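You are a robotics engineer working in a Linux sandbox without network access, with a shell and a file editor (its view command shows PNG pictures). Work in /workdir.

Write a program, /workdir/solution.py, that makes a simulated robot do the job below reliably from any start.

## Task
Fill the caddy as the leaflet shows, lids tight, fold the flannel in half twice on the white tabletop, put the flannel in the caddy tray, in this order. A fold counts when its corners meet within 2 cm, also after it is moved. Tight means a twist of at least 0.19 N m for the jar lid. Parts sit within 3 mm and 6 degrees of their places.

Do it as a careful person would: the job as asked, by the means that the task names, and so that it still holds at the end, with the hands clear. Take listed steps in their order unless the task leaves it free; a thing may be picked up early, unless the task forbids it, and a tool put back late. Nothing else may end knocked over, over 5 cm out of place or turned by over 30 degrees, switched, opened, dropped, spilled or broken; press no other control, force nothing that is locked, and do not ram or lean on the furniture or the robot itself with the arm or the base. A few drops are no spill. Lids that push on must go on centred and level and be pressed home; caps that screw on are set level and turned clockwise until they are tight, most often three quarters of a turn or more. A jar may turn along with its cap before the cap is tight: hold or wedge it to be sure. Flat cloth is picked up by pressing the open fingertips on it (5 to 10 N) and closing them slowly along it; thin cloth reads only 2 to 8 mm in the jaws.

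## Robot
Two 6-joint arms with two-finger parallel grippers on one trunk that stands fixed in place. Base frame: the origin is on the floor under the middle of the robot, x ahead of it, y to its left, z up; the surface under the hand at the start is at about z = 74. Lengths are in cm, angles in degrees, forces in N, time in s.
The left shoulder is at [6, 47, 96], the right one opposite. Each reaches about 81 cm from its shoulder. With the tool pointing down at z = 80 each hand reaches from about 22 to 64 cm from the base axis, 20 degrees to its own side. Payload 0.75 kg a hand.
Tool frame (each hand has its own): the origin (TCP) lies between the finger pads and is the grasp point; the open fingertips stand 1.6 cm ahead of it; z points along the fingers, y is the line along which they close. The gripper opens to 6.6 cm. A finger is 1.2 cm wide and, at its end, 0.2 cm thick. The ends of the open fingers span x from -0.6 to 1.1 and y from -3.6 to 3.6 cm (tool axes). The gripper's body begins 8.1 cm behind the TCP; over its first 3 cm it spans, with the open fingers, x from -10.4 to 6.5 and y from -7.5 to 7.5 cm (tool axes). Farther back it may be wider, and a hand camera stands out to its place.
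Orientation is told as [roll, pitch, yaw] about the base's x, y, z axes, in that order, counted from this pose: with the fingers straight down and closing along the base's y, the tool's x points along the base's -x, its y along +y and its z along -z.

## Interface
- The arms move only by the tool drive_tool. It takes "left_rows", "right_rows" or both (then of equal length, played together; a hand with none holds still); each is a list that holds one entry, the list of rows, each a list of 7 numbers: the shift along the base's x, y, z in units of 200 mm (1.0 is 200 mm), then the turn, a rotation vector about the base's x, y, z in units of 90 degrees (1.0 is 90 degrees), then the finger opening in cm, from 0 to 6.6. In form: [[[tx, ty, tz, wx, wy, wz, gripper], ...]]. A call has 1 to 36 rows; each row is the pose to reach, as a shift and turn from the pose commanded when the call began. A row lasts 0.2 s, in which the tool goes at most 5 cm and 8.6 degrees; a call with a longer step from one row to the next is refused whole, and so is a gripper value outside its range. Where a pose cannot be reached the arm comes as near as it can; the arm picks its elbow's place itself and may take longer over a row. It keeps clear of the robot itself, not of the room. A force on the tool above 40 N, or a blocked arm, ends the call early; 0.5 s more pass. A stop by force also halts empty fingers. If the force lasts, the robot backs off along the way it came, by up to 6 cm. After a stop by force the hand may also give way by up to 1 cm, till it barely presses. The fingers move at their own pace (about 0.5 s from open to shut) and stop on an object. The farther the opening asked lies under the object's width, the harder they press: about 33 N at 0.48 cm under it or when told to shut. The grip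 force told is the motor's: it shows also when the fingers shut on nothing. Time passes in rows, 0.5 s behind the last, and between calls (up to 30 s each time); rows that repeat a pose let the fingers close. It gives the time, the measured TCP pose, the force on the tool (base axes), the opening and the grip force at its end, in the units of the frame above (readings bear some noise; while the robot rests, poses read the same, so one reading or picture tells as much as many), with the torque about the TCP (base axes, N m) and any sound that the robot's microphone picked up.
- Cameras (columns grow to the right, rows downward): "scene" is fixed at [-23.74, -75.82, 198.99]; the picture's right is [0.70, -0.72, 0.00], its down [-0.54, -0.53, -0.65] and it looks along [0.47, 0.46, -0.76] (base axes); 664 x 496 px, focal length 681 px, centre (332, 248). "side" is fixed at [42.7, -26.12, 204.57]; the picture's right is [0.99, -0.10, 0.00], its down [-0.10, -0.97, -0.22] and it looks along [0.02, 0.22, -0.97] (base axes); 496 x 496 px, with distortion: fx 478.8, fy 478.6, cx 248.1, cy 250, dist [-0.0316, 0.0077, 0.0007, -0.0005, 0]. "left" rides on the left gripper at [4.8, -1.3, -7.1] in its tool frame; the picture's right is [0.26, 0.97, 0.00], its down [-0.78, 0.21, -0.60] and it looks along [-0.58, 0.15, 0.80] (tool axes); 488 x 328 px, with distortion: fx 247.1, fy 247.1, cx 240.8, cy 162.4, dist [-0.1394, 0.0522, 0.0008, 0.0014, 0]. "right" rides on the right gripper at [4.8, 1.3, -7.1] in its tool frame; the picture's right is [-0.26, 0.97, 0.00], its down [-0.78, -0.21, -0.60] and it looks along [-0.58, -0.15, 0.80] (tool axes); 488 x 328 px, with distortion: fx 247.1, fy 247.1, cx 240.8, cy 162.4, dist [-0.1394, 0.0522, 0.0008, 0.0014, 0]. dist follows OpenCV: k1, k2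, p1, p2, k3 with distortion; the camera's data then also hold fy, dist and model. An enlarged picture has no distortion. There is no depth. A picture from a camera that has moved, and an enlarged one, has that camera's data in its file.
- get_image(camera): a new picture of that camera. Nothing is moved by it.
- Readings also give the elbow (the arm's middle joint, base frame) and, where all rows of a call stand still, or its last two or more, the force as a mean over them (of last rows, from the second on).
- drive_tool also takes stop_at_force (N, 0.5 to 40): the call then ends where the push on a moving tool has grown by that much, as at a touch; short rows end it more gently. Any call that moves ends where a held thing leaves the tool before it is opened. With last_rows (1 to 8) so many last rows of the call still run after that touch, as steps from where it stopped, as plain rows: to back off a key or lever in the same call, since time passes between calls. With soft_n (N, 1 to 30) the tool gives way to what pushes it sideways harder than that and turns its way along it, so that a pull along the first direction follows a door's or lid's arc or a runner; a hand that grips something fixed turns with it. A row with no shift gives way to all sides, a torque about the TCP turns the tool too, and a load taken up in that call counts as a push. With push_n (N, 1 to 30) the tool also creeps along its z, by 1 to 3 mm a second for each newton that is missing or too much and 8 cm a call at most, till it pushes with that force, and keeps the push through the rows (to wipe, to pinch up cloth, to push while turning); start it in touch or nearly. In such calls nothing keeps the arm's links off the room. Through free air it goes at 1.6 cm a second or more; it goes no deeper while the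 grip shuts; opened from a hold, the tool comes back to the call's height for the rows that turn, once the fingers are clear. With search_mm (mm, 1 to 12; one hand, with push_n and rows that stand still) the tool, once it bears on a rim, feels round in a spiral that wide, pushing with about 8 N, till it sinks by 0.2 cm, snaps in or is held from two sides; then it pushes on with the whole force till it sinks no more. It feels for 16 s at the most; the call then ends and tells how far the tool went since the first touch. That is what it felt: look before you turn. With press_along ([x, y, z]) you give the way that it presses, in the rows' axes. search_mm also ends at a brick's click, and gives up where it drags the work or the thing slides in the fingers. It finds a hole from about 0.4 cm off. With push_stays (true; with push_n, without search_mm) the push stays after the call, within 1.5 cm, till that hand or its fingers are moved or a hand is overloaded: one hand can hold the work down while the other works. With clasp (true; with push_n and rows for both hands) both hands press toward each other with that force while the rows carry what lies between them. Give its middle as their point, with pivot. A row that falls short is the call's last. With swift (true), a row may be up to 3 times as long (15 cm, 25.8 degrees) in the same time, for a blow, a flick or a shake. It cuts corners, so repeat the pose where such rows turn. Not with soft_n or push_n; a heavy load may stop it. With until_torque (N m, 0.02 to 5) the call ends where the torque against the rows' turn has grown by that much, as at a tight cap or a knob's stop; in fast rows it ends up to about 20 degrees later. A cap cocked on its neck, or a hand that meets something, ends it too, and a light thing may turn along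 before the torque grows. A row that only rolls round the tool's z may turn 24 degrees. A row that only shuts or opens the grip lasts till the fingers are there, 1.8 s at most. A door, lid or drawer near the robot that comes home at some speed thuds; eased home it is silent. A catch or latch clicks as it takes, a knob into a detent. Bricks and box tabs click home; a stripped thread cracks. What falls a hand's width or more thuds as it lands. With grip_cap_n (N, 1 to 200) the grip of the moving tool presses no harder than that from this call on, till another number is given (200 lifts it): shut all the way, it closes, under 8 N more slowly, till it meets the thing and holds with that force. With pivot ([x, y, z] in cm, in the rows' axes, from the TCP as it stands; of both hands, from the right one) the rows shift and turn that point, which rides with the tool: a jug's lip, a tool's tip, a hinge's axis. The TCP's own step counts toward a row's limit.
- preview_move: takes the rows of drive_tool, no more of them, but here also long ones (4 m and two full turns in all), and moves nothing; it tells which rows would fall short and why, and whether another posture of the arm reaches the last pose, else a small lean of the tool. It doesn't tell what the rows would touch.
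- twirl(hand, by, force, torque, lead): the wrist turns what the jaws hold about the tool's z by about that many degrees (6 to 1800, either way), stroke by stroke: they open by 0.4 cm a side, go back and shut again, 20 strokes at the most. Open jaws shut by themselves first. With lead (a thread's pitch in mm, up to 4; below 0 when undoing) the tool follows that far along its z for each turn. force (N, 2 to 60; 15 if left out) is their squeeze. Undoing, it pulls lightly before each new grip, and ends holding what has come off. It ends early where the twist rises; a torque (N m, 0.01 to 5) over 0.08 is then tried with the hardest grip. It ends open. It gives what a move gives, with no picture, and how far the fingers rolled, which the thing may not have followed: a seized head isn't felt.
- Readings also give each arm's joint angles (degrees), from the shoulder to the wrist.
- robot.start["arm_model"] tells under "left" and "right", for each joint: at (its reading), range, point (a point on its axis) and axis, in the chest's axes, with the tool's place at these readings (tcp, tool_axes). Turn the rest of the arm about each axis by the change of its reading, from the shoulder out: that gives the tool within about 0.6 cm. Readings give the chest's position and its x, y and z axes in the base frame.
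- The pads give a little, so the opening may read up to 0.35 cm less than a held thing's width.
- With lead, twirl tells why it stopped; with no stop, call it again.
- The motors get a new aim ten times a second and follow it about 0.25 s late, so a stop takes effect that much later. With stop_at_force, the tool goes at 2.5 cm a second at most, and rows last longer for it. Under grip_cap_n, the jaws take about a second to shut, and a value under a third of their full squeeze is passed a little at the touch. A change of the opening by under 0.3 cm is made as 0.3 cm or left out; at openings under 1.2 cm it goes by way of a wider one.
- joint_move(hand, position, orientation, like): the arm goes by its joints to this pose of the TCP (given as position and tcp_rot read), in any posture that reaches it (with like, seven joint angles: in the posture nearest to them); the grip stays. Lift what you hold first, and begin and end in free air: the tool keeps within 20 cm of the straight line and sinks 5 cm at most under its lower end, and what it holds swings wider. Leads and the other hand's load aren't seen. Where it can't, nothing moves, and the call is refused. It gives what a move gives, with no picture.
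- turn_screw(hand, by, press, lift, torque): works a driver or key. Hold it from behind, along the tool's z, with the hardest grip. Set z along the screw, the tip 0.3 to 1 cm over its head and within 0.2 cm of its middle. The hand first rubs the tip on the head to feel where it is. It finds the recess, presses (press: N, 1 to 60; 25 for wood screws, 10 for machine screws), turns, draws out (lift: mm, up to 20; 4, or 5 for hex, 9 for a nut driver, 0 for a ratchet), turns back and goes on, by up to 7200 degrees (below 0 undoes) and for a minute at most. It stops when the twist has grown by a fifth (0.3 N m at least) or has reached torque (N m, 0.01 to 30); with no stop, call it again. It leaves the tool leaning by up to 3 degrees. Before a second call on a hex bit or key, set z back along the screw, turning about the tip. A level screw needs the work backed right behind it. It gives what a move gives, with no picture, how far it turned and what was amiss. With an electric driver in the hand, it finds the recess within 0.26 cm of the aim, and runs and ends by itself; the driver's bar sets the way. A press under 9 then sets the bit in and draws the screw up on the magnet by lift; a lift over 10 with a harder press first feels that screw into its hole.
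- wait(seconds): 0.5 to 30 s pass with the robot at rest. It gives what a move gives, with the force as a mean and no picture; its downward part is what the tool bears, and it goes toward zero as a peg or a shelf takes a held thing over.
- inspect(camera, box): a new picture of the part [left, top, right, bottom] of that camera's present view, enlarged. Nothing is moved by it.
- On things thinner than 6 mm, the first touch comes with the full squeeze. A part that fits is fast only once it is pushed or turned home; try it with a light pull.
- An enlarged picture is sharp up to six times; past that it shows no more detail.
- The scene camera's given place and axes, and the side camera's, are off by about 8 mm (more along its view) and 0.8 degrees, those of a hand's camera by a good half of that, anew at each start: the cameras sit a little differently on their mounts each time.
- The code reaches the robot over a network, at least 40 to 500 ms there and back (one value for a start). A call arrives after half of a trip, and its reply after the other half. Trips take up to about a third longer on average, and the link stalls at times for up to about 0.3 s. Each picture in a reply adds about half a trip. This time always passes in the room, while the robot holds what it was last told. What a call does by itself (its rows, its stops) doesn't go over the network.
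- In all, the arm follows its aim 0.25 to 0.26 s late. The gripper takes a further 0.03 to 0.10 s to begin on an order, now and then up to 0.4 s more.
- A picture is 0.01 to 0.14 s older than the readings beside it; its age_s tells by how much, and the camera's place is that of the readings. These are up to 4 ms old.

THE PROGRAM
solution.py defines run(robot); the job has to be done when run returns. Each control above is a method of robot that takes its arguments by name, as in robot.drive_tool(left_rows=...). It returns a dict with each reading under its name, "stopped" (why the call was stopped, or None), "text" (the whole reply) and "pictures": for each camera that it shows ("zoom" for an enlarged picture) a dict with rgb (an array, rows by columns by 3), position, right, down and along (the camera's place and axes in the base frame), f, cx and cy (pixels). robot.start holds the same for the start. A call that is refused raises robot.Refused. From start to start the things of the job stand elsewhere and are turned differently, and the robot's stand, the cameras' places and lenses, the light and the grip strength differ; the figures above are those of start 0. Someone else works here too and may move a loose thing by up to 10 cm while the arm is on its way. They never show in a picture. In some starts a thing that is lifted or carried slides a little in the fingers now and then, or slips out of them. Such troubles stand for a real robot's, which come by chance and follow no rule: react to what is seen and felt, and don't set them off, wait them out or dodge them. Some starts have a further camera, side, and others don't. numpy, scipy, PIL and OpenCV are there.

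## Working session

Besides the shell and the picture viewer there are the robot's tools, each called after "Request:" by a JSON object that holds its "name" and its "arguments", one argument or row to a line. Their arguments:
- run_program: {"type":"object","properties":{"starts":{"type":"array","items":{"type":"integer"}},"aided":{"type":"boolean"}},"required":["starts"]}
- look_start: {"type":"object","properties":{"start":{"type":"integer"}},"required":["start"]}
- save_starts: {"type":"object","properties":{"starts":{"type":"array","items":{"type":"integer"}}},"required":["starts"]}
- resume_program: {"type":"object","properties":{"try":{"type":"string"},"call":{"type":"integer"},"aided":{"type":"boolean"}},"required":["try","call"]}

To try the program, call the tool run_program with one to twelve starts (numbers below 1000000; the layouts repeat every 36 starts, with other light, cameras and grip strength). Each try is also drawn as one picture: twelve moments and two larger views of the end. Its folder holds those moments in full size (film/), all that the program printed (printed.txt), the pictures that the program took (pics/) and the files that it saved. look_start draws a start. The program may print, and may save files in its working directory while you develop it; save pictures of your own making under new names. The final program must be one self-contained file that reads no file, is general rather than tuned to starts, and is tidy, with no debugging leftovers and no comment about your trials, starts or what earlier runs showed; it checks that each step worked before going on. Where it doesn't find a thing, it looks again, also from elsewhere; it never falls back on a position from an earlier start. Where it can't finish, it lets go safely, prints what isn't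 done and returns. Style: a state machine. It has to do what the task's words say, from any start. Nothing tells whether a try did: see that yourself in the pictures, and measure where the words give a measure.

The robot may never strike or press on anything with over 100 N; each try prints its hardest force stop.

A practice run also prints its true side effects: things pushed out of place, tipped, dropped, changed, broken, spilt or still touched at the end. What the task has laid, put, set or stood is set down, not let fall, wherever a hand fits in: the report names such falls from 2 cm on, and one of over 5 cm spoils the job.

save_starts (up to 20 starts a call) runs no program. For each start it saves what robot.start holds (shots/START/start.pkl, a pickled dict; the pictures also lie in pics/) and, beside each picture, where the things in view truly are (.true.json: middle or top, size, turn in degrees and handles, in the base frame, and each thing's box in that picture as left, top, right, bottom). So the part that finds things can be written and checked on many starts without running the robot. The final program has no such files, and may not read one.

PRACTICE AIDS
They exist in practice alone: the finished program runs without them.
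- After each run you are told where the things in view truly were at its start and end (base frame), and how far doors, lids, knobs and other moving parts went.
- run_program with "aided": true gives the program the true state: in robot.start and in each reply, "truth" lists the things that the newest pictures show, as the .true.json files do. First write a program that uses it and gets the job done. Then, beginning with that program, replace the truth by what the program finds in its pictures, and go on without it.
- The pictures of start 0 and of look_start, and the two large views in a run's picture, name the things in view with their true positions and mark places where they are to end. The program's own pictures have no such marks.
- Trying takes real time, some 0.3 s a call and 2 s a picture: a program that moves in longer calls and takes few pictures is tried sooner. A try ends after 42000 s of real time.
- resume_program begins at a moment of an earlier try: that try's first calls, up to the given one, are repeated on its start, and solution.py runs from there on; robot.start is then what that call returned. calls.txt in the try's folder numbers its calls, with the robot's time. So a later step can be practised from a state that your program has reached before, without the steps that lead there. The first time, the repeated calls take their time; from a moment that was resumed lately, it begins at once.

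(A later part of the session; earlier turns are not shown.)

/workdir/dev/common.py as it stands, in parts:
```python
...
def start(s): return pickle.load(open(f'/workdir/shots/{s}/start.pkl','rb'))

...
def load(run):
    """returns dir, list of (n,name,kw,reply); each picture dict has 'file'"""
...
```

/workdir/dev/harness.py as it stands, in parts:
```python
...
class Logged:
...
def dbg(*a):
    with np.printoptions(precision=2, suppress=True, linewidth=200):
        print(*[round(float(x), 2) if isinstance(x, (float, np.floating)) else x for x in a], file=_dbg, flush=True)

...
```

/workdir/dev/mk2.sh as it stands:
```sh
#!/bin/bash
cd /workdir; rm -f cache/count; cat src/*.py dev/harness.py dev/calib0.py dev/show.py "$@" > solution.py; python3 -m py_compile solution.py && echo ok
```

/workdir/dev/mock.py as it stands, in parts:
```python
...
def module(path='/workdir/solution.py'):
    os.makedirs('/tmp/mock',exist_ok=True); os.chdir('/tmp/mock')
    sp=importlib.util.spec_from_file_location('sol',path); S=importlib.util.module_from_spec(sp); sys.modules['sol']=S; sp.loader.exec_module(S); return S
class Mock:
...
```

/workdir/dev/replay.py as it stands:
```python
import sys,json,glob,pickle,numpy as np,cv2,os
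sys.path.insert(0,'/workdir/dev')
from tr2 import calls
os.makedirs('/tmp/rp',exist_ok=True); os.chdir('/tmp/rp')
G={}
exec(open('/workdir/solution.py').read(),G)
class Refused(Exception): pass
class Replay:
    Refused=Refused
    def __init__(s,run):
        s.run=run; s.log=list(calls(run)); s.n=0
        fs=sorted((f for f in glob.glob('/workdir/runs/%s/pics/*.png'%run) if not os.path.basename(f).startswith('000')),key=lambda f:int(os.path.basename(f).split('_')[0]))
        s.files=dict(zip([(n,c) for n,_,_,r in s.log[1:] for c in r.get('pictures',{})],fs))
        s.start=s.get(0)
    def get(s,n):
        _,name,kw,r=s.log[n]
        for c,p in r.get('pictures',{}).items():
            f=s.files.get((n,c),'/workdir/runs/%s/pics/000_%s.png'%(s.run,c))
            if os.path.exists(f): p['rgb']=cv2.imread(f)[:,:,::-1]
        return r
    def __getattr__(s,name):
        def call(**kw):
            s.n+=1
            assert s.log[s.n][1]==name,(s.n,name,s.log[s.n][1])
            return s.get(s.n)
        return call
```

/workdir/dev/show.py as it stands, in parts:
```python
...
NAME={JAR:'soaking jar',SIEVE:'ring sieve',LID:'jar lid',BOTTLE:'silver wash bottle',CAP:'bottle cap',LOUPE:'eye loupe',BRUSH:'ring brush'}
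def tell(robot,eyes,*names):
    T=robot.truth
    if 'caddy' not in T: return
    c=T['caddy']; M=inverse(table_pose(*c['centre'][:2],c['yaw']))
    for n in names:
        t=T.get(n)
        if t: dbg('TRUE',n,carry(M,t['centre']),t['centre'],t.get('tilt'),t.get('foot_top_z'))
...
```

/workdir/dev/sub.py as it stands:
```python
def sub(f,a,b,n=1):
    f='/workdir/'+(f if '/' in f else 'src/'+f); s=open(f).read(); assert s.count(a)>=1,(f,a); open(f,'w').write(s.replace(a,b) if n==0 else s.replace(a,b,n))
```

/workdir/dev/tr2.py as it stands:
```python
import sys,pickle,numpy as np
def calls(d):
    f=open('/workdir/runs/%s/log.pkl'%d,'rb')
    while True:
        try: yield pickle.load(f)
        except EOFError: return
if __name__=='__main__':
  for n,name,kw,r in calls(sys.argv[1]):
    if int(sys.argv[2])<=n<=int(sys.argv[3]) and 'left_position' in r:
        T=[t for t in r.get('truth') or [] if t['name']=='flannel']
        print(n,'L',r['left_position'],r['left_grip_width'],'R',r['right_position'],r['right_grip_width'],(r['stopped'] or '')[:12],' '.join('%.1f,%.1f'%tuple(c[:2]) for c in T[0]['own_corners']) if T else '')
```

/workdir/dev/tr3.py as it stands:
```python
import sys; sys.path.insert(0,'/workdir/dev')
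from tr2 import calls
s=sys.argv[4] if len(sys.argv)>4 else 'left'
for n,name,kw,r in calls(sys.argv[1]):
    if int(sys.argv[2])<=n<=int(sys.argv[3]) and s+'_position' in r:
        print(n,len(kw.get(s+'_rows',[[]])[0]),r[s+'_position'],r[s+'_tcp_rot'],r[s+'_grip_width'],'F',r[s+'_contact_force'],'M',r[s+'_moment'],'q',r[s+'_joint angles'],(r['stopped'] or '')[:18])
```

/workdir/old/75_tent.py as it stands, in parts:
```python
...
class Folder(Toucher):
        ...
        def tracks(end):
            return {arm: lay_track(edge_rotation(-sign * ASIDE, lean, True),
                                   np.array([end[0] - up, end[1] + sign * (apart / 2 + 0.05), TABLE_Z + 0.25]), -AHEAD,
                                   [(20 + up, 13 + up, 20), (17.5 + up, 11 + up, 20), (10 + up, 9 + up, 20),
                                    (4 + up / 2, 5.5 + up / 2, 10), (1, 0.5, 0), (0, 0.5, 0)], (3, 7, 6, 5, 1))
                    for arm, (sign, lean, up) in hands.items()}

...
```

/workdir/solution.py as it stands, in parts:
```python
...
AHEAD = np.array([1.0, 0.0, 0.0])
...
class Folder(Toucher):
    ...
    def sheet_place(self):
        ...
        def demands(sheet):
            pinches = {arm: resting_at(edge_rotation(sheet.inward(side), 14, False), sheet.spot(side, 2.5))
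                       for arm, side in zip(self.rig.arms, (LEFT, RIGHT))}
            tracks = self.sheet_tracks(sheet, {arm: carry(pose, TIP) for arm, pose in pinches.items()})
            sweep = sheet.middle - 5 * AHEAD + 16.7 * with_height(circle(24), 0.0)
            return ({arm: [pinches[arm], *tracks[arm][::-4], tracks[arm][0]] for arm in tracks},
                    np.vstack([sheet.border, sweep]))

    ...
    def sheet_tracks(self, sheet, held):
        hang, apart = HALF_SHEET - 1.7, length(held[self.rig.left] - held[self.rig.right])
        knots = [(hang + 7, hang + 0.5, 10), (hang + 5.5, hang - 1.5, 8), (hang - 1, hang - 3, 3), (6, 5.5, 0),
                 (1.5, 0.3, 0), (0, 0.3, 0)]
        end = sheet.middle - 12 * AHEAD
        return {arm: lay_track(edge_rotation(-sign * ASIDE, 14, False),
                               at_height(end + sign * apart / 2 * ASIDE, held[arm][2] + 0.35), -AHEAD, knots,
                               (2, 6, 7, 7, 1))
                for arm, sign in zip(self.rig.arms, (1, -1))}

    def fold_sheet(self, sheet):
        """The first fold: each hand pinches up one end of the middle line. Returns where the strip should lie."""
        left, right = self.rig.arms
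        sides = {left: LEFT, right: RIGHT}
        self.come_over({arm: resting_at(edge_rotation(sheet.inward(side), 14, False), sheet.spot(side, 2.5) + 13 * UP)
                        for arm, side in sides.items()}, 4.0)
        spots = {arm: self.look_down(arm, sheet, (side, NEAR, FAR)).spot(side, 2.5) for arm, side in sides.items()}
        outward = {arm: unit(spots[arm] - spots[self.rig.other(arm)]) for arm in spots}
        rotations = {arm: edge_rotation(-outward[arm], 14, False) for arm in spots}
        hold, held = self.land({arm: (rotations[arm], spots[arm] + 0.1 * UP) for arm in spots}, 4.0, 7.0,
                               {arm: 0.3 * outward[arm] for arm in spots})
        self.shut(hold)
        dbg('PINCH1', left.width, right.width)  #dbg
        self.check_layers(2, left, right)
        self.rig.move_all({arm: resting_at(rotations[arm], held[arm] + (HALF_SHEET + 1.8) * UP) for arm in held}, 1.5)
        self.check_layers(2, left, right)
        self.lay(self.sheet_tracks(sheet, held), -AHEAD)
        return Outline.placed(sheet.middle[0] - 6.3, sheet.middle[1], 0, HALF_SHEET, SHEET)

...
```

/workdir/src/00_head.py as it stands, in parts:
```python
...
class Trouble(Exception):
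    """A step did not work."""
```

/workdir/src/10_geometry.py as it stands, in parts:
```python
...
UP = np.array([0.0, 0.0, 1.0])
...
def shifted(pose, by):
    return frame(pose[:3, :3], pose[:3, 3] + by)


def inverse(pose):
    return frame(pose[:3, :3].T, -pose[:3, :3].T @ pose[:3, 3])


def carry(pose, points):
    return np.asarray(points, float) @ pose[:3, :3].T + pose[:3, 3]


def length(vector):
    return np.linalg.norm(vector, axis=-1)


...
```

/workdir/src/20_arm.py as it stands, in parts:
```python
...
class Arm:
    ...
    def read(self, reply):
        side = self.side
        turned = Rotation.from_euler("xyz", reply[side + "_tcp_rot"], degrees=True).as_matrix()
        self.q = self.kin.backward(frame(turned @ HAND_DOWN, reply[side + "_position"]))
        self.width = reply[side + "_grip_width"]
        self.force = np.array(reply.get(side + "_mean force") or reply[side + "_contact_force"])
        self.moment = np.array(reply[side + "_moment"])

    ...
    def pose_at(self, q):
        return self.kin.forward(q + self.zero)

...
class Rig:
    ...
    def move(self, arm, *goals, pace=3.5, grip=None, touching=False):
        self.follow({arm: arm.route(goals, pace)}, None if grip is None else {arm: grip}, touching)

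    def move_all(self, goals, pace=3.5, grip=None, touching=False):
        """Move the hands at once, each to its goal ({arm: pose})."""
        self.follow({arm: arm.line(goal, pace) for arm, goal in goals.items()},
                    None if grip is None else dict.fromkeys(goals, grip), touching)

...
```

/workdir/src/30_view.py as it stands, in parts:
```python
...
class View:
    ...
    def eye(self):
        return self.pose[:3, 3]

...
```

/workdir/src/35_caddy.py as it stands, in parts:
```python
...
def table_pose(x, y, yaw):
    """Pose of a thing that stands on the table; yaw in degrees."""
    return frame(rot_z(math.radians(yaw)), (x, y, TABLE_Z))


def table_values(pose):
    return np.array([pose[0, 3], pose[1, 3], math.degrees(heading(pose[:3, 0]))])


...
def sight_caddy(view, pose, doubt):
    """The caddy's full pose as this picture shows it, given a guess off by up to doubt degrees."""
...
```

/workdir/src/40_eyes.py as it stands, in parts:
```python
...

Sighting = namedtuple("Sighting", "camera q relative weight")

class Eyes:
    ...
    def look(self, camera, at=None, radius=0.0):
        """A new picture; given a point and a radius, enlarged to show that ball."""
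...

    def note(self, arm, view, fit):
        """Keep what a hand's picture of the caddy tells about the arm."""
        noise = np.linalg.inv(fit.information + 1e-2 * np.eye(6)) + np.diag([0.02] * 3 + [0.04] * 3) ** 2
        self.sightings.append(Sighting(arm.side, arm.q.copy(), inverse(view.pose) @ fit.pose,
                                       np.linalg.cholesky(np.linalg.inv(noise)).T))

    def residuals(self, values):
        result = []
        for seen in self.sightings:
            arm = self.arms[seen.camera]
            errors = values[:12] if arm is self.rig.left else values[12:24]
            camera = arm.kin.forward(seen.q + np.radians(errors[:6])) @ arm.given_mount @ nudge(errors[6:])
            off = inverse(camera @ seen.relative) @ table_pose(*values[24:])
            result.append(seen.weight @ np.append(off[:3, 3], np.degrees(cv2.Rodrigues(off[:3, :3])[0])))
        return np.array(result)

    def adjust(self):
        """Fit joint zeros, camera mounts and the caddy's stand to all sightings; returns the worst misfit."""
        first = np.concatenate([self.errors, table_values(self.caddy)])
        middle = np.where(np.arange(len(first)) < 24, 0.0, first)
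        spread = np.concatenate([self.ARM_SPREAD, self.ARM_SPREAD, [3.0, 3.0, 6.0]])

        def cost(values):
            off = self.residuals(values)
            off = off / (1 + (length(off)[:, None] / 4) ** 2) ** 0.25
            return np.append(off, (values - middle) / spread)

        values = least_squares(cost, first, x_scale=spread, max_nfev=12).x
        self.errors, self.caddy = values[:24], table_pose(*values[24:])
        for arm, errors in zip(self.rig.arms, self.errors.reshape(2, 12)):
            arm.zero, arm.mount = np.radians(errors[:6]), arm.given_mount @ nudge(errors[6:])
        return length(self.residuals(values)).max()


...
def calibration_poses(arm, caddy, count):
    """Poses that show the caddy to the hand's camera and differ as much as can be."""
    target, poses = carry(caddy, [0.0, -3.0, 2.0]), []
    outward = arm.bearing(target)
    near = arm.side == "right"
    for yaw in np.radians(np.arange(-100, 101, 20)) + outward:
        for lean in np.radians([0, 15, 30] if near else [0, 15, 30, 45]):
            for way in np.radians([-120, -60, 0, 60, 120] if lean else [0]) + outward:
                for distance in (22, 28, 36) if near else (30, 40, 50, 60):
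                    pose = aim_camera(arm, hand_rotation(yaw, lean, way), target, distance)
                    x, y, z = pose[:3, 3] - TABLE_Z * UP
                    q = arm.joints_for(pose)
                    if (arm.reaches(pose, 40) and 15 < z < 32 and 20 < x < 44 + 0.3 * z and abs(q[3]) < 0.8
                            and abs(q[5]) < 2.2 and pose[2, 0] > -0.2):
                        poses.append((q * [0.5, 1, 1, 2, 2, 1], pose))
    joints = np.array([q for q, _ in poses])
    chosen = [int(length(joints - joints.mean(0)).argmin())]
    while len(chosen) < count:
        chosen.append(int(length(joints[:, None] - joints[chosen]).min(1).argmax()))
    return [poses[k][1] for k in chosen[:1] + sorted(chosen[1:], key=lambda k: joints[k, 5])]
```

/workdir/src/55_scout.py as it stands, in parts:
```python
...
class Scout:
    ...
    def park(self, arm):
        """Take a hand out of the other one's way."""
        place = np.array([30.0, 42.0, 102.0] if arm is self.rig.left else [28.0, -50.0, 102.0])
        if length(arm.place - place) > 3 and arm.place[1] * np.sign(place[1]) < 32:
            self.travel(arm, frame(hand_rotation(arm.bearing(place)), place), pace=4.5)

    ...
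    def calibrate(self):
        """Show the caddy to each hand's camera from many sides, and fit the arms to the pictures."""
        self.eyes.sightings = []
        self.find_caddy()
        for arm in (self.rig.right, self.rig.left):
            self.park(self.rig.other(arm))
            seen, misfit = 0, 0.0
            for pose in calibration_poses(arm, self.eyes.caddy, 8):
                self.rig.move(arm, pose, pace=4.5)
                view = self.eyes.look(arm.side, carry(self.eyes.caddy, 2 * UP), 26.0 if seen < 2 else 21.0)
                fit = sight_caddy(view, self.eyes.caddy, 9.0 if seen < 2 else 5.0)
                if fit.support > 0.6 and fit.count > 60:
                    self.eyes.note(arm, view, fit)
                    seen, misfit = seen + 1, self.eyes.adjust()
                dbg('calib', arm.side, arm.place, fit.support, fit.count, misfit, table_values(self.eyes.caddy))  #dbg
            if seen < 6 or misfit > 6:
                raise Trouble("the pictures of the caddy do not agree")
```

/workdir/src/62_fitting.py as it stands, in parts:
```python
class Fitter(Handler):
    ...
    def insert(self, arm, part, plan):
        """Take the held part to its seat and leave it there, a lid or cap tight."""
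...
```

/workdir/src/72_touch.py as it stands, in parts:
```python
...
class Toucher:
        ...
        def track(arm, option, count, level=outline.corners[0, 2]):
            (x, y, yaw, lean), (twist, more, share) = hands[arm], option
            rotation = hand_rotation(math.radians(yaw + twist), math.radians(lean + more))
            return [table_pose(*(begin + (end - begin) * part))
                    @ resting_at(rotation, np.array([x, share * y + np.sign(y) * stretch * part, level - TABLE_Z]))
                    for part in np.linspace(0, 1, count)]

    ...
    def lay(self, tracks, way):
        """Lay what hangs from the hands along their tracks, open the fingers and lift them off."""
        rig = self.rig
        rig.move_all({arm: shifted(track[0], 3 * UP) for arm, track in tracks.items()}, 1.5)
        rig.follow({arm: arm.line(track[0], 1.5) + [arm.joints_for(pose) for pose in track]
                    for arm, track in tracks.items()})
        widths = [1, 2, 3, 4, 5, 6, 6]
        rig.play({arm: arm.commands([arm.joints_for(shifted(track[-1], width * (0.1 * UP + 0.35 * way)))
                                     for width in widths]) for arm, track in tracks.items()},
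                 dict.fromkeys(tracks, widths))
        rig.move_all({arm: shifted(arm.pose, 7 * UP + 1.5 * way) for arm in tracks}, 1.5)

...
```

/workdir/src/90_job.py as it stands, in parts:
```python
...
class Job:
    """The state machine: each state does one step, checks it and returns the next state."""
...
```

View /workdir/view/m.png

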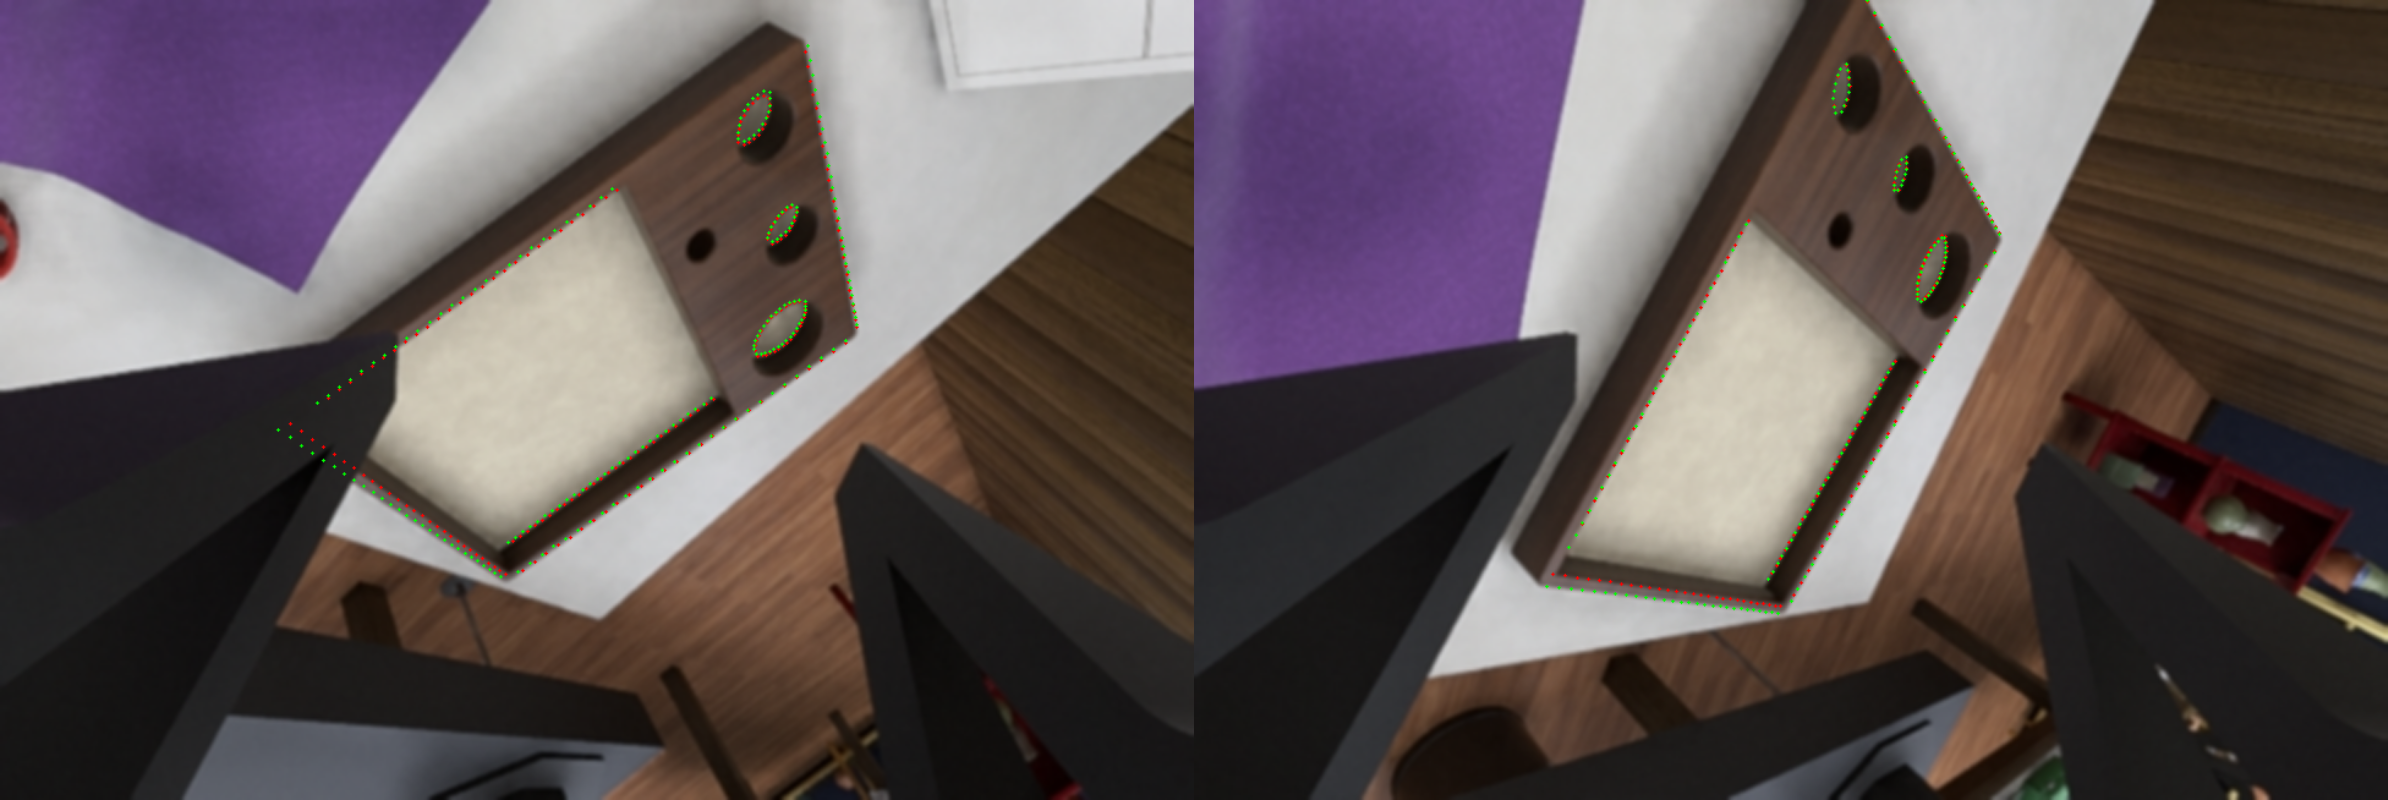

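```bash
cd /workdir && cat dev/sub.py && python3 - <<'E'
import sys; sys.path.insert(0,'dev')
from sub import sub
sub('src/40_eyes.py','Sighting = namedtuple("Sighting", "camera q relative weight")','Sighting = namedtuple("Sighting", "arm q view relative weight")')
sub('src/40_eyes.py','''    def note(self, arm, view, fit):
        """Keep what a hand's picture of the caddy tells about the arm."""
        noise = np.linalg.inv(fit.information + 1e-2 * np.eye(6)) + np.diag([0.02] * 3 + [0.04] * 3) ** 2
        self.sightings.append(Sighting(arm.side, arm.q.copy(), inverse(view.pose) @ fit.pose,
                                       np.linalg.cholesky(np.linalg.inv(noise)).T))
''','''    def note(self, arm, q, view, doubt):
        """Keep what a picture of the caddy, taken at these joint angles, tells about the arm."""
        view.pose = arm.pose_at(q) @ arm.mount
        fit = sight_caddy(view, self.caddy, doubt)
        dbg('calib', arm.side, arm.pose_at(q)[:3, 3], doubt, fit.support, fit.count)  #dbg
        if fit.support > 0.6 and fit.count > 60:
            noise = np.linalg.inv(fit.information + 1e-2 * np.eye(6)) + np.diag([0.02] * 3 + [0.04] * 3) ** 2
            self.sightings.append(Sighting(arm, q, view, inverse(view.pose) @ fit.pose,
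                                           np.linalg.cholesky(np.linalg.inv(noise)).T))
            self.adjust()

    def odd_sightings(self):
        misfits = self.residuals(np.concatenate([self.errors, table_values(self.caddy)]))
        return [k for k, misfit in enumerate(misfits) if length(misfit) > 5.0]

    def reconcile(self):
        """A picture at odds with the others may have been fitted to a wrong edge: fit it anew, or leave it out."""
        for seen in [self.sightings.pop(k) for k in self.odd_sightings()[::-1]]:
            self.note(seen.arm, seen.q, seen.view, 0.0)
        for k in self.odd_sightings()[::-1]:
            del self.sightings[k]
''')
sub('src/40_eyes.py','''            arm = self.arms[seen.camera]
''','''            arm = seen.arm
''')
sub('src/40_eyes.py','''to all sightings; returns the worst misfit."""''','''to all sightings."""''')
sub('src/40_eyes.py','''        return length(self.residuals(values)).max()
''','''        dbg('misfit', length(self.residuals(values)), values[24:])  #dbg
''')
sub('src/55_scout.py','''            seen, misfit = 0, 0.0
            for pose in calibration_poses(arm, self.eyes.caddy, 8):
                self.rig.move(arm, pose, pace=4.5)
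                view = self.eyes.look(arm.side, carry(self.eyes.caddy, 2 * UP), 26.0 if seen < 2 else 21.0)
                fit = sight_caddy(view, self.eyes.caddy, 9.0 if seen < 2 else 5.0)
                if fit.support > 0.6 and fit.count > 60:
                    self.eyes.note(arm, view, fit)
                    seen, misfit = seen + 1, self.eyes.adjust()
                dbg('calib', arm.side, arm.place, fit.support, fit.count, misfit, table_values(self.eyes.caddy))  #dbg
            if seen < 6 or misfit > 6:
                raise Trouble("the pictures of the caddy do not agree")
''','''            for pose in calibration_poses(arm, self.eyes.caddy, 8):
                self.rig.move(arm, pose, pace=4.5)
                radius, doubt = (26.0, 9.0) if self.eyes.count(arm) < 2 else (21.0, 5.0)
                view = self.eyes.look(arm.side, carry(self.eyes.caddy, 2 * UP), radius)
                self.eyes.note(arm, arm.q.copy(), view, doubt)
            self.eyes.reconcile()
            if self.eyes.count(arm) < 6 or self.eyes.count(self.rig.right) < 6:
                raise Trouble("the pictures of the caddy do not agree")
''')
sub('src/40_eyes.py','''    def odd_sightings(self):''','''    def count(self, arm):
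        return sum(seen.arm is arm for seen in self.sightings)

    def odd_sightings(self):''')
E
dev/mk2.sh dev/exp36.py; cat > dev/tq24.py <<'E'
exec(open('/workdir/dev/replay.py').read())
np.set_printoptions(precision=2,suppress=True,linewidth=200)
for run in sys.argv[1:]:
    R=Replay(run); job=G['Job'](R)
    try: job.scout.calibrate(); print(run,'ok')
    except G['Trouble'] as e: print(run,e)
    except AssertionError as e: print(run,'replay ends',e)
    e=job.eyes
    print(np.linalg.norm(e.residuals(np.concatenate([e.errors,G['table_values'](e.caddy)])),axis=1).round(1)); print(e.errors.reshape(2,12))
E
python3 dev/tq24.py 146_start3631 146_start3609 141_start3619; cat dev/tq17.py; cat dev/mock.py | head -60
```

```text
def sub(f,a,b,n=1):
    f='/workdir/'+(f if '/' in f else 'src/'+f); s=open(f).read(); assert s.count(a)>=1,(f,a); open(f,'w').write(s.replace(a,b) if n==0 else s.replace(a,b,n))
ok
146_start3631 ok
[0.9 2.  0.8 0.8 0.9 1.1 1.4 1.1 0.8 1.  1.6 1.7 2.9 1.9 1.  1.2]
[[ 0.99 -0.02 -0.56 -2.64  2.92  2.78  0.26 -0.31 -0.24  0.04  0.36  0.31]
 [-0.35 -0.19  0.08  1.49  0.97 -0.31  0.13 -0.16 -0.84  0.15 -0.34 -0.27]]
146_start3609 ok
[1.  1.2 1.3 1.5 1.4 0.9 1.7 2.8 0.7 1.4 0.5 1.2 0.8 0.7 0.9 0.7]
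[[ 0.47 -0.19  0.09 -0.19 -1.24 -2.11  0.21  0.06 -0.61  0.24 -0.33 -0.32]
 [ 0.48  0.37 -0.68  0.19 -2.    1.21  0.2  -0.09  0.47  0.16 -0.4  -0.29]]
141_start3619 replay ends (20, 'drive_tool', 'get_image')
[0.6 1.2 1.1 0.8 1.8 1.7 2.9 1.4]
[[ 0.    0.    0.    0.    0.    0.    0.    0.    0.    0.    0.    0.  ]
 [ 0.   -0.45  0.12  5.19 -0.52  4.46  0.13  0.05 -0.14  0.16  0.28  0.3 ]]
import sys,json,glob; sys.path.insert(0,'/workdir/dev')
from mock import *
S=module(); out=[]; S.dbg=lambda *a: out.append(a) if a[0] in('DRAG',) else None
def truth(n):
    f=(glob.glob(f'/workdir/shots/{n}/*scene*.true.json')+glob.glob(f'/workdir/shots/{n}/*/*scene*.true.json'))[0]; return {t['name']:t for t in json.load(open(f))['things']}
for k,n in enumerate(map(int,sys.argv[1:]) if len(sys.argv)>1 else range(36)):
    m=Mock(S); J=S.Job(m); T=truth(n); c=T['caddy']; J.eyes.caddy=S.table_pose(*c['centre'][:2],c['yaw']); J.bench.seated=list(S.PARTS); F=J.folder; out.clear(); s='%2d'%n
    F.check_layers=lambda *a:None; F.look_down=lambda arm,o,*a:o; S.spy_stow=S.spy_slide=S.spy_fold=lambda *a:None; low=[9,9,9]; drv=m.drive_tool; ob=J.bench.obstacles()
    def d(**kw):
        r=drv(**kw); low[:]=np.minimum(low,[min(S.carry(P,PTS)[:,2].min() for P in m.P.values())-74,min(S.hand_gap(S.carry(S.inverse(P),ob),6) for P in m.P.values()),min(J.bench.room_gap(P) for P in m.P.values())]); return r
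    m.drive_tool=d
    try:
        C=np.array(T['flannel']['own_corners']); C[:,2]=74.1; a=F.sheet_place(); F.spread(S.Outline(C),a); st=F.fold_sheet(a); b=F.strip_place(); s+=' B %.1f'%b.middle[1]; J.scout.park(J.rig.right); F.turn_strip(st,b); J.scout.park(J.rig.right); J.scout.park(J.rig.left); p=F.fold_strip(b); s+=' E %.1f'%(p.middle[0]+7.4); p=S.Outline.placed(p.middle[0]+1,p.middle[1]+1,8,14.85,14.85); g=F.packet_place(p); s+=' P %s'%('stay' if g is p else S.table_values(g.pose).round()); g is p or F.slide_packet(p,g); F.tray_track(F.take_up(g))
    except S.Trouble as e: s+=' !! '+str(e)
    print(s,str([a[3] for a in out]).replace(', 1.0','').replace(' ',''),'body/obst/room',np.round(low,1))
"""kinematics-only stand-in for the robot: catches reach and row errors offline"""
import sys,os,math,numpy as np,importlib.util
sys.path.insert(0,'/workdir/dev'); import common
from scipy.spatial.transform import Rotation as Ro
BOXES=np.array([[[-10.4,-3,-13],[0,3,-8.1]],[[-2.5,-7.5,-11.5],[2.5,7.5,-8.1]],[[0,-3.5,-11],[6.8,3.5,-6.3]],[[-2,-5,-8.1],[2,5,-3]],[[-3.5,-3.5,-20],[3.5,3.5,-11]]])
PTS=np.vstack([lo+(hi-lo)*np.stack(np.meshgrid(*[np.linspace(0,1,6)]*3),-1).reshape(-1,3) for lo,hi in BOXES])
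def module(path='/workdir/solution.py'):
    os.makedirs('/tmp/mock',exist_ok=True); os.chdir('/tmp/mock')
    sp=importlib.util.spec_from_file_location('sol',path); S=importlib.util.module_from_spec(sp); sys.modules['sol']=S; sp.loader.exec_module(S); return S
class Mock:
    class Refused(Exception): pass
    def __init__(self,S,n=33):
        self.S=S; self.start=common.start(n); self.rig=S.Rig(self); self.P={a.side:a.pose for a in self.rig.arms}; self.g={'left':6.6,'right':6.6}; self.worst={}
    def reply(self,text=''):
        r={'stopped':None,'text':text,'pictures':{}}
        for s,P in self.P.items():
            r[s+'_position']=list(P[:3,3]); r[s+'_tcp_rot']=list(Ro.from_matrix(P[:3,:3]@self.S.HAND_DOWN.T).as_euler('xyz',degrees=True)); r[s+'_grip_width']=self.g[s]; r[s+'_contact_force']=[0,0,0]; r[s+'_moment']=[0,0,0]
        return r
    def drive_tool(self,**kw):
        S=self.S
        tr={a.side:[self.P[a.side]] for a in self.rig.arms}
        for a in self.rig.arms:
            rows=kw.get(a.side+'_rows')
            if not rows: continue
            base=self.P[a.side]
            for r in rows[0]:
                P=S.frame(S.turn(np.array(r[3:6])*math.pi/2)@base[:3,:3],base[:3,3]+20*np.array(r[:3])); q=a.kin.backward(P)
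                tr[a.side].append(P)
                if np.any(q<a.kin.low) or np.any(q>a.kin.high) or q[2]<math.radians(34): print('REACH',a.side,P[:3,3].round(1),np.degrees(q).round())
            self.P[a.side]=P; self.g[a.side]=r[6]
        worst=9
        for k in range(max(map(len,tr.values()))):
            A,B=(t[min(k,len(t)-1)] for t in tr.values())
            for P,Q in ((A,B),(B,A)):
                p=S.carry(S.inverse(P)@Q,PTS); d=min(np.linalg.norm(np.maximum(np.maximum(lo-p,p-hi),0),axis=1).min() for lo,hi in BOXES)
                if d<worst: worst,where=d,(A[:3,3].round(1),B[:3,3].round(1))
        if worst<.15: print('HANDS',round(worst,1),where)
        return self.reply()
```

```bash
cd /workdir && python3 - <<'E'
import sys,re; sys.path.insert(0,'dev')
from sub import sub
s=open('src/40_eyes.py').read()
a=s.index('    def odd_sightings'); b=s.index('    def residuals')
s=s[:a]+'''    def drop_odd(self):
        """Leave out the sightings that are at odds with the others, and return them."""
        misfits = length(self.residuals(np.concatenate([self.errors, table_values(self.caddy)])))
        odd = [self.sightings.pop(k) for k in np.flatnonzero(misfits > 5.0)[::-1]]
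        self.adjust()
        return odd

    def reconcile(self):
        """An odd picture may have been fitted to a wrong edge: fit it anew from where the others put the caddy."""
        for seen in self.drop_odd():
            self.note(seen.arm, seen.q, seen.view, 0.0)
        self.drop_odd()

'''+s[b:]
s=s.replace("        return np.array(result)\n","        return np.reshape(result, (-1, 6))\n")
open('src/40_eyes.py','w').write(s)
sub('src/40_eyes.py','(22, 28, 36) if near else (30, 40, 50, 60)','(22, 28, 36) if near else range(30, 65, 5)')
E
python3 dev/tr3.py 146_start3624 417 423 right | cut -c1-200; grep -E "DRAG|PINCH|SEEN|TROUBLE" runs/146_start3624/debug.txt | cut -c1-220 | head; python3 - <<'E'
import sys; sys.path.insert(0,'/workdir/dev')
from tr2 import calls
for n,name,kw,r in calls('146_start3624'):
    if n==422: print(r['text'][:600])
    if n==0: print(r['arm_model']['right']['range'])
E
```

```text
417 6 [40.98, 1.52, 75.67] [-2.9, -11.8, 94.7] 4.0 F [-9.5, -11.1, 12.9] M [0.18, 0.13, -0.06] q [52.3, 57.6, 0.0, 55.6, 6.8, 56.3, -45.4] 
418 4 [40.96, 1.5, 75.66] [-3.0, -11.7, 94.7] 3.98 F [9.0, 10.5, 10.4] M [-0.22, 0.38, 0.03] q [52.3, 57.6, 0.0, 55.7, 6.8, 56.2, -45.3] 
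419 25 [40.9, 1.5, 75.66] [-3.0, -11.8, 95.1] 0.65 F [3.8, 3.6, 0.6] M [-0.04, 0.13, -0.03] q [52.3, 57.5, 0.0, 55.9, 6.9, 56.1, -45.8] stopped in row 20 
420 3 [40.88, 1.38, 75.67] [-2.7, -11.5, 94.9] 0.2 F [-0.8, 0.8, -1.6] M [0.28, -0.04, -0.06] q [52.3, 57.5, 0.0, 55.9, 6.8, 56.5, -45.7] 
421 15 [41.78, 1.45, 93.63] [-4.4, -12.0, 93.1] 0.2 F [0.1, -0.2, -5.6] M [0.27, -0.11, 0.01] q [52.1, 47.3, 0.0, 40.4, 4.5, 80.4, -40.8] 
422 7 [48.21, 0.94, 92.14] [-12.1, -10.1, 93.4] 0.2 F [6.9, 8.9, -0.5] M [-0.13, 0.27, 0.01] q [49.2, 60.9, 0.0, 17.7, -1.7, 85.9, -43.3] 
SEEN 396 0 [43.  10.1  5.7] [27.7 29.4 28.2 29.6] [1.  0.9 1.  1. ] true 
DRAG [43.01 10.05  5.72] [40.4 14.   0. ] [(0, 0, 1.0), (-50, 0, 0.65)]
SEEN 408 0 [40.7 14.   2.1] [29.5 29.  29.3 29.3] [1.  1.  0.8 1. ] true 
PINCH1 0.19 0.2
TROUBLE 422 fold_once a hand is out of reach [(array([48.86, 26.72, 93.11]), 0.19), (array([48.03,  1.22, 92.55]), 0.2)]
SEEN 432 1 [49.8 12.  -2.7] [30.4  9.2 29.6 12.8] [0.8 1.  0.9 0.9] true gaps [1.2 1.3]
SEEN 436 1 [50.  12.  -2.7] [30.4  9.4 29.7 12.5] [0.9 1.  1.  0.9] true gaps [1.2 1.3]
SEEN 450 1 [49.9 12.  -2.5] [30.5  9.1 29.7 12.8] [0.9 1.  1.  0.9] true gaps [1.2 1.3]
SEEN 455 1 [50.  12.  -2.5] [30.5  9.4 29.6 12.4] [0.9 1.  1.  1. ] true gaps [1.2 1.3]
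TROUBLE 455 view_flannel the flannel's outline is not in sight [(array([ 43.52,  15.14, 101.8 ]), 1.98), (array([ 27.99, -49.99, 102.79]), 1.99)]
[[-175.0, 175.0], [-104.0, 70.0], [0.0, 0.0], [2.0, 178.0], [-175.0, 175.0], [-105.0, 126.0], [-175.0, 175.0]]
t: 634.9
left_position: [49.42, 26.16, 93.82]
left_tcp_rot: [11.3, -18.9, -89.0]
left_contact_force: [-9.1, 3.9, 0.4]
left_moment: [-0.03, 0.23, 0.01]
left_grip_width: 0.19
left_grasp_force: 33.0
left_joint angles: [20.3, 16.1, 0.0, 95.1, 16.5, 52.2, -75.1]
left_elbow: [19.19, 42.12, 123.19]
right_position: [48.21, 0.94, 92.14]
right_tcp_rot: [-12.1, -10.1, 93.4]
right_contact_force: [6.9, 8.9, -0.5]
right_moment: [-0.13, 0.27, 0.01]
right_grip_width: 0.2
right_grasp_force: 33.4
right_joint angles: [49.2, 60.9, 0.0, 17.7, -1.7, 85.9, -43.3]
right_elbow: [25.0, -25.0, 105.4]
right hand out of r
```

```bash
cd /workdir && python3 - <<'E'
import sys,re; sys.path.insert(0,'dev')
from sub import sub
sub('75_folding.py','''        knots = [(hang + 7, hang + 0.5, 10), (hang + 5.5, hang - 1.5, 8), (hang - 1, hang - 3, 3), (6, 5.5, 0),
                 (1.5, 0.3, 0), (0, 0.3, 0)]''','''        knots = [(hang + 7, hang + 3.5, 20), (hang + 7, hang + 0.5, 14), (hang + 5.5, hang - 1.5, 10),
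                 (hang - 1, hang - 3, 3), (6, 5.5, 0), (1.5, 0.3, 0), (0, 0.3, 0)]''')
sub('75_folding.py','(2, 6, 7, 7, 1))','(1, 2, 6, 7, 7, 1))')
sub('75_folding.py','[pinches[arm], *tracks[arm][::-4], tracks[arm][0]]','[pinches[arm], *tracks[arm][::-4], *tracks[arm][:2]]')
sub('75_folding.py','''        self.lay(self.sheet_tracks(sheet, held), -AHEAD)
''','''        tracks = self.sheet_tracks(sheet, held)
        self.rig.move_all({arm: track[0] for arm, track in tracks.items()}, 1.5)
        self.lay({arm: track[1:] for arm, track in tracks.items()}, -AHEAD)
''')
sub('72_touch.py','''        rig.move_all({arm: shifted(track[0], 3 * UP) for arm, track in tracks.items()}, 1.5)
''','')
E
cat > dev/exp88.py <<'E'
def main(robot):
    robot=Logged(robot); job=Job(robot); job.run()
    key='/workdir/cache/c2_'+'_'.join(str(v) for v in robot.start['left_position']+robot.start['right_position'])
    job.scout.park(job.rig.right); job.eyes.look('scene'); tell(robot,job.eyes,*NAME.values())
_cal=Job.calibrate
def _calibrate(self):
    nxt=_cal(self); robot=self.robot
    _pk.dump((self.eyes.errors,self.eyes.caddy),open('/workdir/cache/c2_'+'_'.join(str(v) for v in robot.start['left_position']+robot.start['right_position']),'wb'))
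    return nxt
_calibrate.__name__='calibrate'; Job.calibrate=_calibrate
E
dev/mk2.sh dev/exp88.py; (timeout 550 python3 dev/tq17.py 14 24 3 11 12 28 32 35 > /tmp/tq17.txt 2>&1; grep -v HANDS /tmp/tq17.txt | cut -c1-200 | head -60)
```

```text
ok
REACH right [42.2  4.8 90.7] [ 61.  56.  31. -21.  79. -32.]
14 B 9.0 E 46.5 P [47.  5.  5.] [[(0,0),(0,0,0.65)],[(25,0),(25,0)],[(0,0)]] body/obst/room [-2.4  1.1 -9. ]
REACH right [42.2  4.8 90.8] [ 61.  56.  31. -21.  79. -32.]
24 B 8.0 E 46.5 P [47.  5.  5.] [[(0,0),(-90,0,0.65)],[(25,0),(25,10,0.65)],[(0,0)]] body/obst/room [-2.4  1.4 -9. ]
 3 B 4.0 E 51.0 P stay [[(0,0),(0,0)],[(25,0),(0,0)]] body/obst/room [-1.9  1.2 -9. ]
11 B 0.0 E 51.0 P stay [[(0,0),(0,0)],[(25,0),(0,0)]] body/obst/room [-1.7  1.5 -9. ]
12 B 4.0 E 51.0 P stay [[(0,0),(0,0)],[(25,0),(0,0)]] body/obst/room [-1.9  1.5 -9. ]
28 B 3.0 E 51.0 P stay [[(0,0),(0,0,0.65)],[(25,0),(0,0)]] body/obst/room [-2.  1. -9.]
32 B 4.0 E 51.0 P stay [[(0,0),(0,0)],[(25,0),(0,0)]] body/obst/room [-1.9  0.7 -9. ]
35 B 3.0 E 51.0 P stay [[(0,0),(50,0,0.65)],[(25,0),(90,0)]] body/obst/room [-1.5  1.2  0.9]
```

```bash
cd /workdir && cat dev/show.py; cat > dev/tq25.py <<'E'
import sys,json,glob,time; sys.path.insert(0,'/workdir/dev')
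from mock import *
S=module()
def truth(n):
    f=(glob.glob(f'/workdir/shots/{n}/*scene*.true.json')+glob.glob(f'/workdir/shots/{n}/*/*scene*.true.json'))[0]; return {t['name']:t for t in json.load(open(f))['things']}
m=Mock(S); J=S.Job(m)
for n in range(36):
    c=truth(n)['caddy']; t=time.time(); P=S.calibration_poses(J.rig.left,S.table_pose(*c['centre'][:2],c['yaw']),8)
    print(n,c['centre'][:2],len({tuple(p.ravel().round(2)) for p in P}),'%.1f'%(time.time()-t),end=' | ')
E
python3 dev/tq25.py
```

```text
_shown=[0]
def show(name,view,part,pose):
    im=(np.clip(view.image,0,1.1)**.8/1.08*255).astype(np.uint8)[:,:,::-1].copy()
    e=part.edges(view,pose) if part else caddy_edges(view,pose); uv=view.project(carry(pose,e.points)); c=sample(view.clear,uv)
    for p,k in zip(uv,c):
        if k>.5: cv2.circle(im,tuple(int(round(x)) for x in p),1,(0,0,255) if part is not SIEVE else (0,255,0),-1)
    _shown[0]+=1; n='%03d_%s_%s'%(_shown[0],name,part.name if part else ''); cv2.imwrite(n+'.jpg',im)
    d=dict(vars(view)); d['maps']={}; d['image']=d['image'].astype(np.float16); d.pop('features'); d['clear']=d['clear'].astype(np.uint8); _pk.dump((d,pose),open(n+'.pk','wb'))
NAME={JAR:'soaking jar',SIEVE:'ring sieve',LID:'jar lid',BOTTLE:'silver wash bottle',CAP:'bottle cap',LOUPE:'eye loupe',BRUSH:'ring brush'}
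def tell(robot,eyes,*names):
    T=robot.truth
    if 'caddy' not in T: return
    c=T['caddy']; M=inverse(table_pose(*c['centre'][:2],c['yaw']))
    for n in names:
        t=T.get(n)
        if t: dbg('TRUE',n,carry(M,t['centre']),t['centre'],t.get('tilt'),t.get('foot_top_z'))
def spin(robot):
    T=robot.truth
    return ((T['soaking jar']['yaw']-T['jar lid']['yaw'])%360,T['jar lid']['yaw']) if 'jar lid' in T and 'soaking jar' in T else ''
def report_trouble(job,state,trouble):
    dbg(''); dbg('TROUBLE',job.robot.n,state.__name__,trouble,[(a.place,a.width) for a in job.rig.arms])
    if job.eyes.caddy is not None:
        for c in ('left','right','scene'): show('trouble',job.eyes.look(c),None,job.eyes.caddy)
    if job.to_do and job.to_do[0] in NAME: tell(job.robot,job.eyes,NAME[job.to_do[0]])
def jpg(name,view): cv2.imwrite(name+'.jpg',(np.clip(view.image,0,1.1)**.8/1.08*255).astype(np.uint8)[:,:,::-1])
def spy_outline(me,o,seen,points):
    robot=me.rig.robot; T=getattr(robot,'truth',{}).get('flannel'); s=''
    if T:
        C=np.array(T['own_corners']); D=length(C[:,None]-C); s='true '+('gaps %s'%np.sort(D[np.triu_indices(4,1)])[:2].round(1) if o.folds==1 else 'spread %.2f x %s y %s'%(D.max(),*((C-C.mean(0))@o.pose[:3,:2])[np.argsort(-C[:,2])].round(1).T) if o.folds==2 else '')
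    dbg('SEEN',robot.n,o.folds,table_values(o.pose).round(1),o.sides.round(1),seen.round(1),s)
def zoom(me,name,cam='scene',at=None,r=14):
    robot=me.rig.robot
    if cam=='scene' and 'side' in robot.start['pictures']:
        p=robot.start['pictures']['side']; d=at-np.array(p['position']); z=d@p['along']; u,v,k=p['cx']+p['f']*(d@p['right'])/z,p['cy']+p['f']*(d@p['down'])/z,p['f']*r/z
        cv2.imwrite(name+'.jpg',robot.inspect(camera='side',box=[int(u-k*4/3),int(v-k),int(u+k*4/3),int(v+k)])['pictures']['zoom']['rgb'][:,:,::-1])
    else: jpg(name,me.eyes.look(cam,at,r) if cam=='scene' else me.eyes.look(cam))
def spy_fold(me,label,what=None):
    robot=me.rig.robot; L,R=me.rig.arms
    if 'flannel' not in getattr(robot,'truth',{}): return
    if isinstance(what,Arm): zoom(me,label,what.side)
    elif label in('back','laid','end','hang','tray'): zoom(me,label,at=R.tip*[1,1,0]+[{'back':10}.get(label,-5),6*(label!='tray'),75],r=17)
    elif label in('L','R','mid'): me.eyes.look('right')
    C=np.array(robot.truth['flannel']['own_corners']); f=lambda v:' '.join('%.1f'%x for x in v)
    if label=='begin':
        i=np.argsort(C[:,0]); me._o=[*sorted(i[:2],key=lambda k:-C[k,2]),*sorted(i[2:],key=lambda k:-C[k,2])]; me._T=C[me._o]; _dbg.write('\nF2'); return
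    C=C[me._o]; Q,E=C[:2].mean(0),C[2:].mean(0)
    if label in('grip','ramp'): s='%.2f Q %s'%(L.width,f((Q-me._T[:2].mean(0))[:2]))
    elif label=='clamp': s='%.2f Q-tip %s d %s'%(R.width,f(Q-R.tip),f(C[0]-C[1]))
    elif label=='back': s='E %s'%f(E[:2])
    elif label=='seen': s='err %s yaw %.0f'%(f((what.corners[3]-E)[:2]),math.degrees(heading(-what.inward(LEFT)))); me._E=E
    elif label in('laid','mid'): s='Q-tip %s Emoved %s missL %s missR %s'%(f(Q-R.tip),f((E-me._E)[:2]),*(f(a.tip-carry(what[a],TIP)) for a in (L,R))); me._R=R.tip
    elif label in 'LR': s='Q-E %s Em %s Rm %s'%(f(Q-E),f((E-me._E)[:2]),f(R.tip-me._R))
    else: s='SPREAD %.2f Q-E %s Emoved %s'%(length(C[:,None]-C).max(),f(Q-E),f((E-me._E)[:2]))
    _dbg.write(' | %s %s'%(label,s)+'\n'*(label=='end')); _dbg.flush()
def spy_stow(me,label,what):
    robot=me.rig.robot; R=me.rig.right
    if 'flannel' not in getattr(robot,'truth',{}): return
    zoom(me,label,'right') if label=='scoop' else zoom(me,label,at=R.tip*[1,1,0]+[0,0,78],r=18)
    C=np.array(robot.truth['flannel']['own_corners']); f=lambda v:' '.join('%.1f'%x for x in v)
    if label=='scoop': me._u=np.argsort(-C[:,2])
    C=C[me._u]
    if label=='scoop': s='%.2f pushed %s'%(R.width,f((C-what.spot(FAR,0))@what.inward(NEAR)))
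    elif label=='hang': s='%.1f true %s'%(what,f(R.tip[2]-C[:,2]))
    else: c=robot.truth['caddy']; P=table_pose(*c['centre'][:2],c['yaw']); D=C-carry(P,[*TRAY_MIDDLE,0]); s='SPREAD %.2f along %s side %s z %.1f'%(length(C[:,None]-C).max(),f(-D@what),f(D@np.cross(UP,what)),C[:,2].max()-74)
    _dbg.write(' | %s %s'%(label,s)+'\n'*(label=='tray')); _dbg.flush()
def spy_slide(me,arm):
    robot=me.rig.robot
    if 'flannel' not in getattr(robot,'truth',{}) or arm.side=='left': return
    C0=np.array(robot.truth['flannel']['own_corners']); zoom(me,'slid' if me.rig.left.grip>1 else 'under',arm.side); C=np.array(robot.truth['flannel']['own_corners'])
    _dbg.write(' | slid moved %s'%(C-C0)[np.argsort(-C[:,2]),:2].round(1).tolist())
def spy_strip(me,arm):
    jpg('strip',me.eyes.look(arm.side)); T=getattr(me.rig.robot,'truth',{})
    dbg('STRIP',arm.force,arm.place,T.get('flannel',{}).get('own_corners'))
0 [44.4, -29.0] 8 0.2 | 1 [43.7, -30.3] 8 0.3 | 2 [49.0, -27.3] 8 0.3 | 3 [41.8, -29.3] 8 0.2 | 4 [45.1, -30.3] 8 0.1 | 5 [42.6, -23.0] 8 0.2 | 6 [42.5, -29.1] 8 0.1 | 7 [45.3, -28.9] 8 0.1 | 8 [41.1, -26.3] 8 0.2 | 9 [43.2, -30.4] 8 0.1 | 10 [38.7, -30.5] 8 0.1 | 11 [45.2, -30.5] 8 0.1 | 12 [37.1, -28.0] 8 0.2 | 13 [45.5, -25.8] 8 0.1 | 14 [39.5, -23.8] 8 0.1 | 15 [40.8, -27.4] 8 0.2 | 16 [51.3, -32.4] 8 0.1 | 17 [46.0, -31.0] 8 0.1 | 18 [44.5, -30.5] 8 0.2 | 19 [42.9, -26.8] 8 0.2 | 20 [38.1, -32.7] 8 0.2 | 21 [39.7, -29.6] 8 0.2 | 22 [39.9, -27.0] 8 0.2 | 23 [40.3, -25.1] 8 0.2 | 24 [41.0, -18.3] 8 0.2 | 25 [42.2, -31.5] 8 0.2 | 26 [47.1, -30.4] 8 0.2 | 27 [35.3, -31.3] 8 0.1 | 28 [46.0, -28.0] 8 0.1 | 29 [38.9, -25.7] 8 0.2 | 30 [48.0, -29.3] 8 0.2 | 31 [42.1, -25.6] 8 0.2 | 32 [39.3, -28.4] 8 0.1 | 33 [46.9, -31.0] 8 0.2 | 34 [38.4, -29.9] 8 0.2 | 35 [43.5, -24.6] 8 0.2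 | 
```

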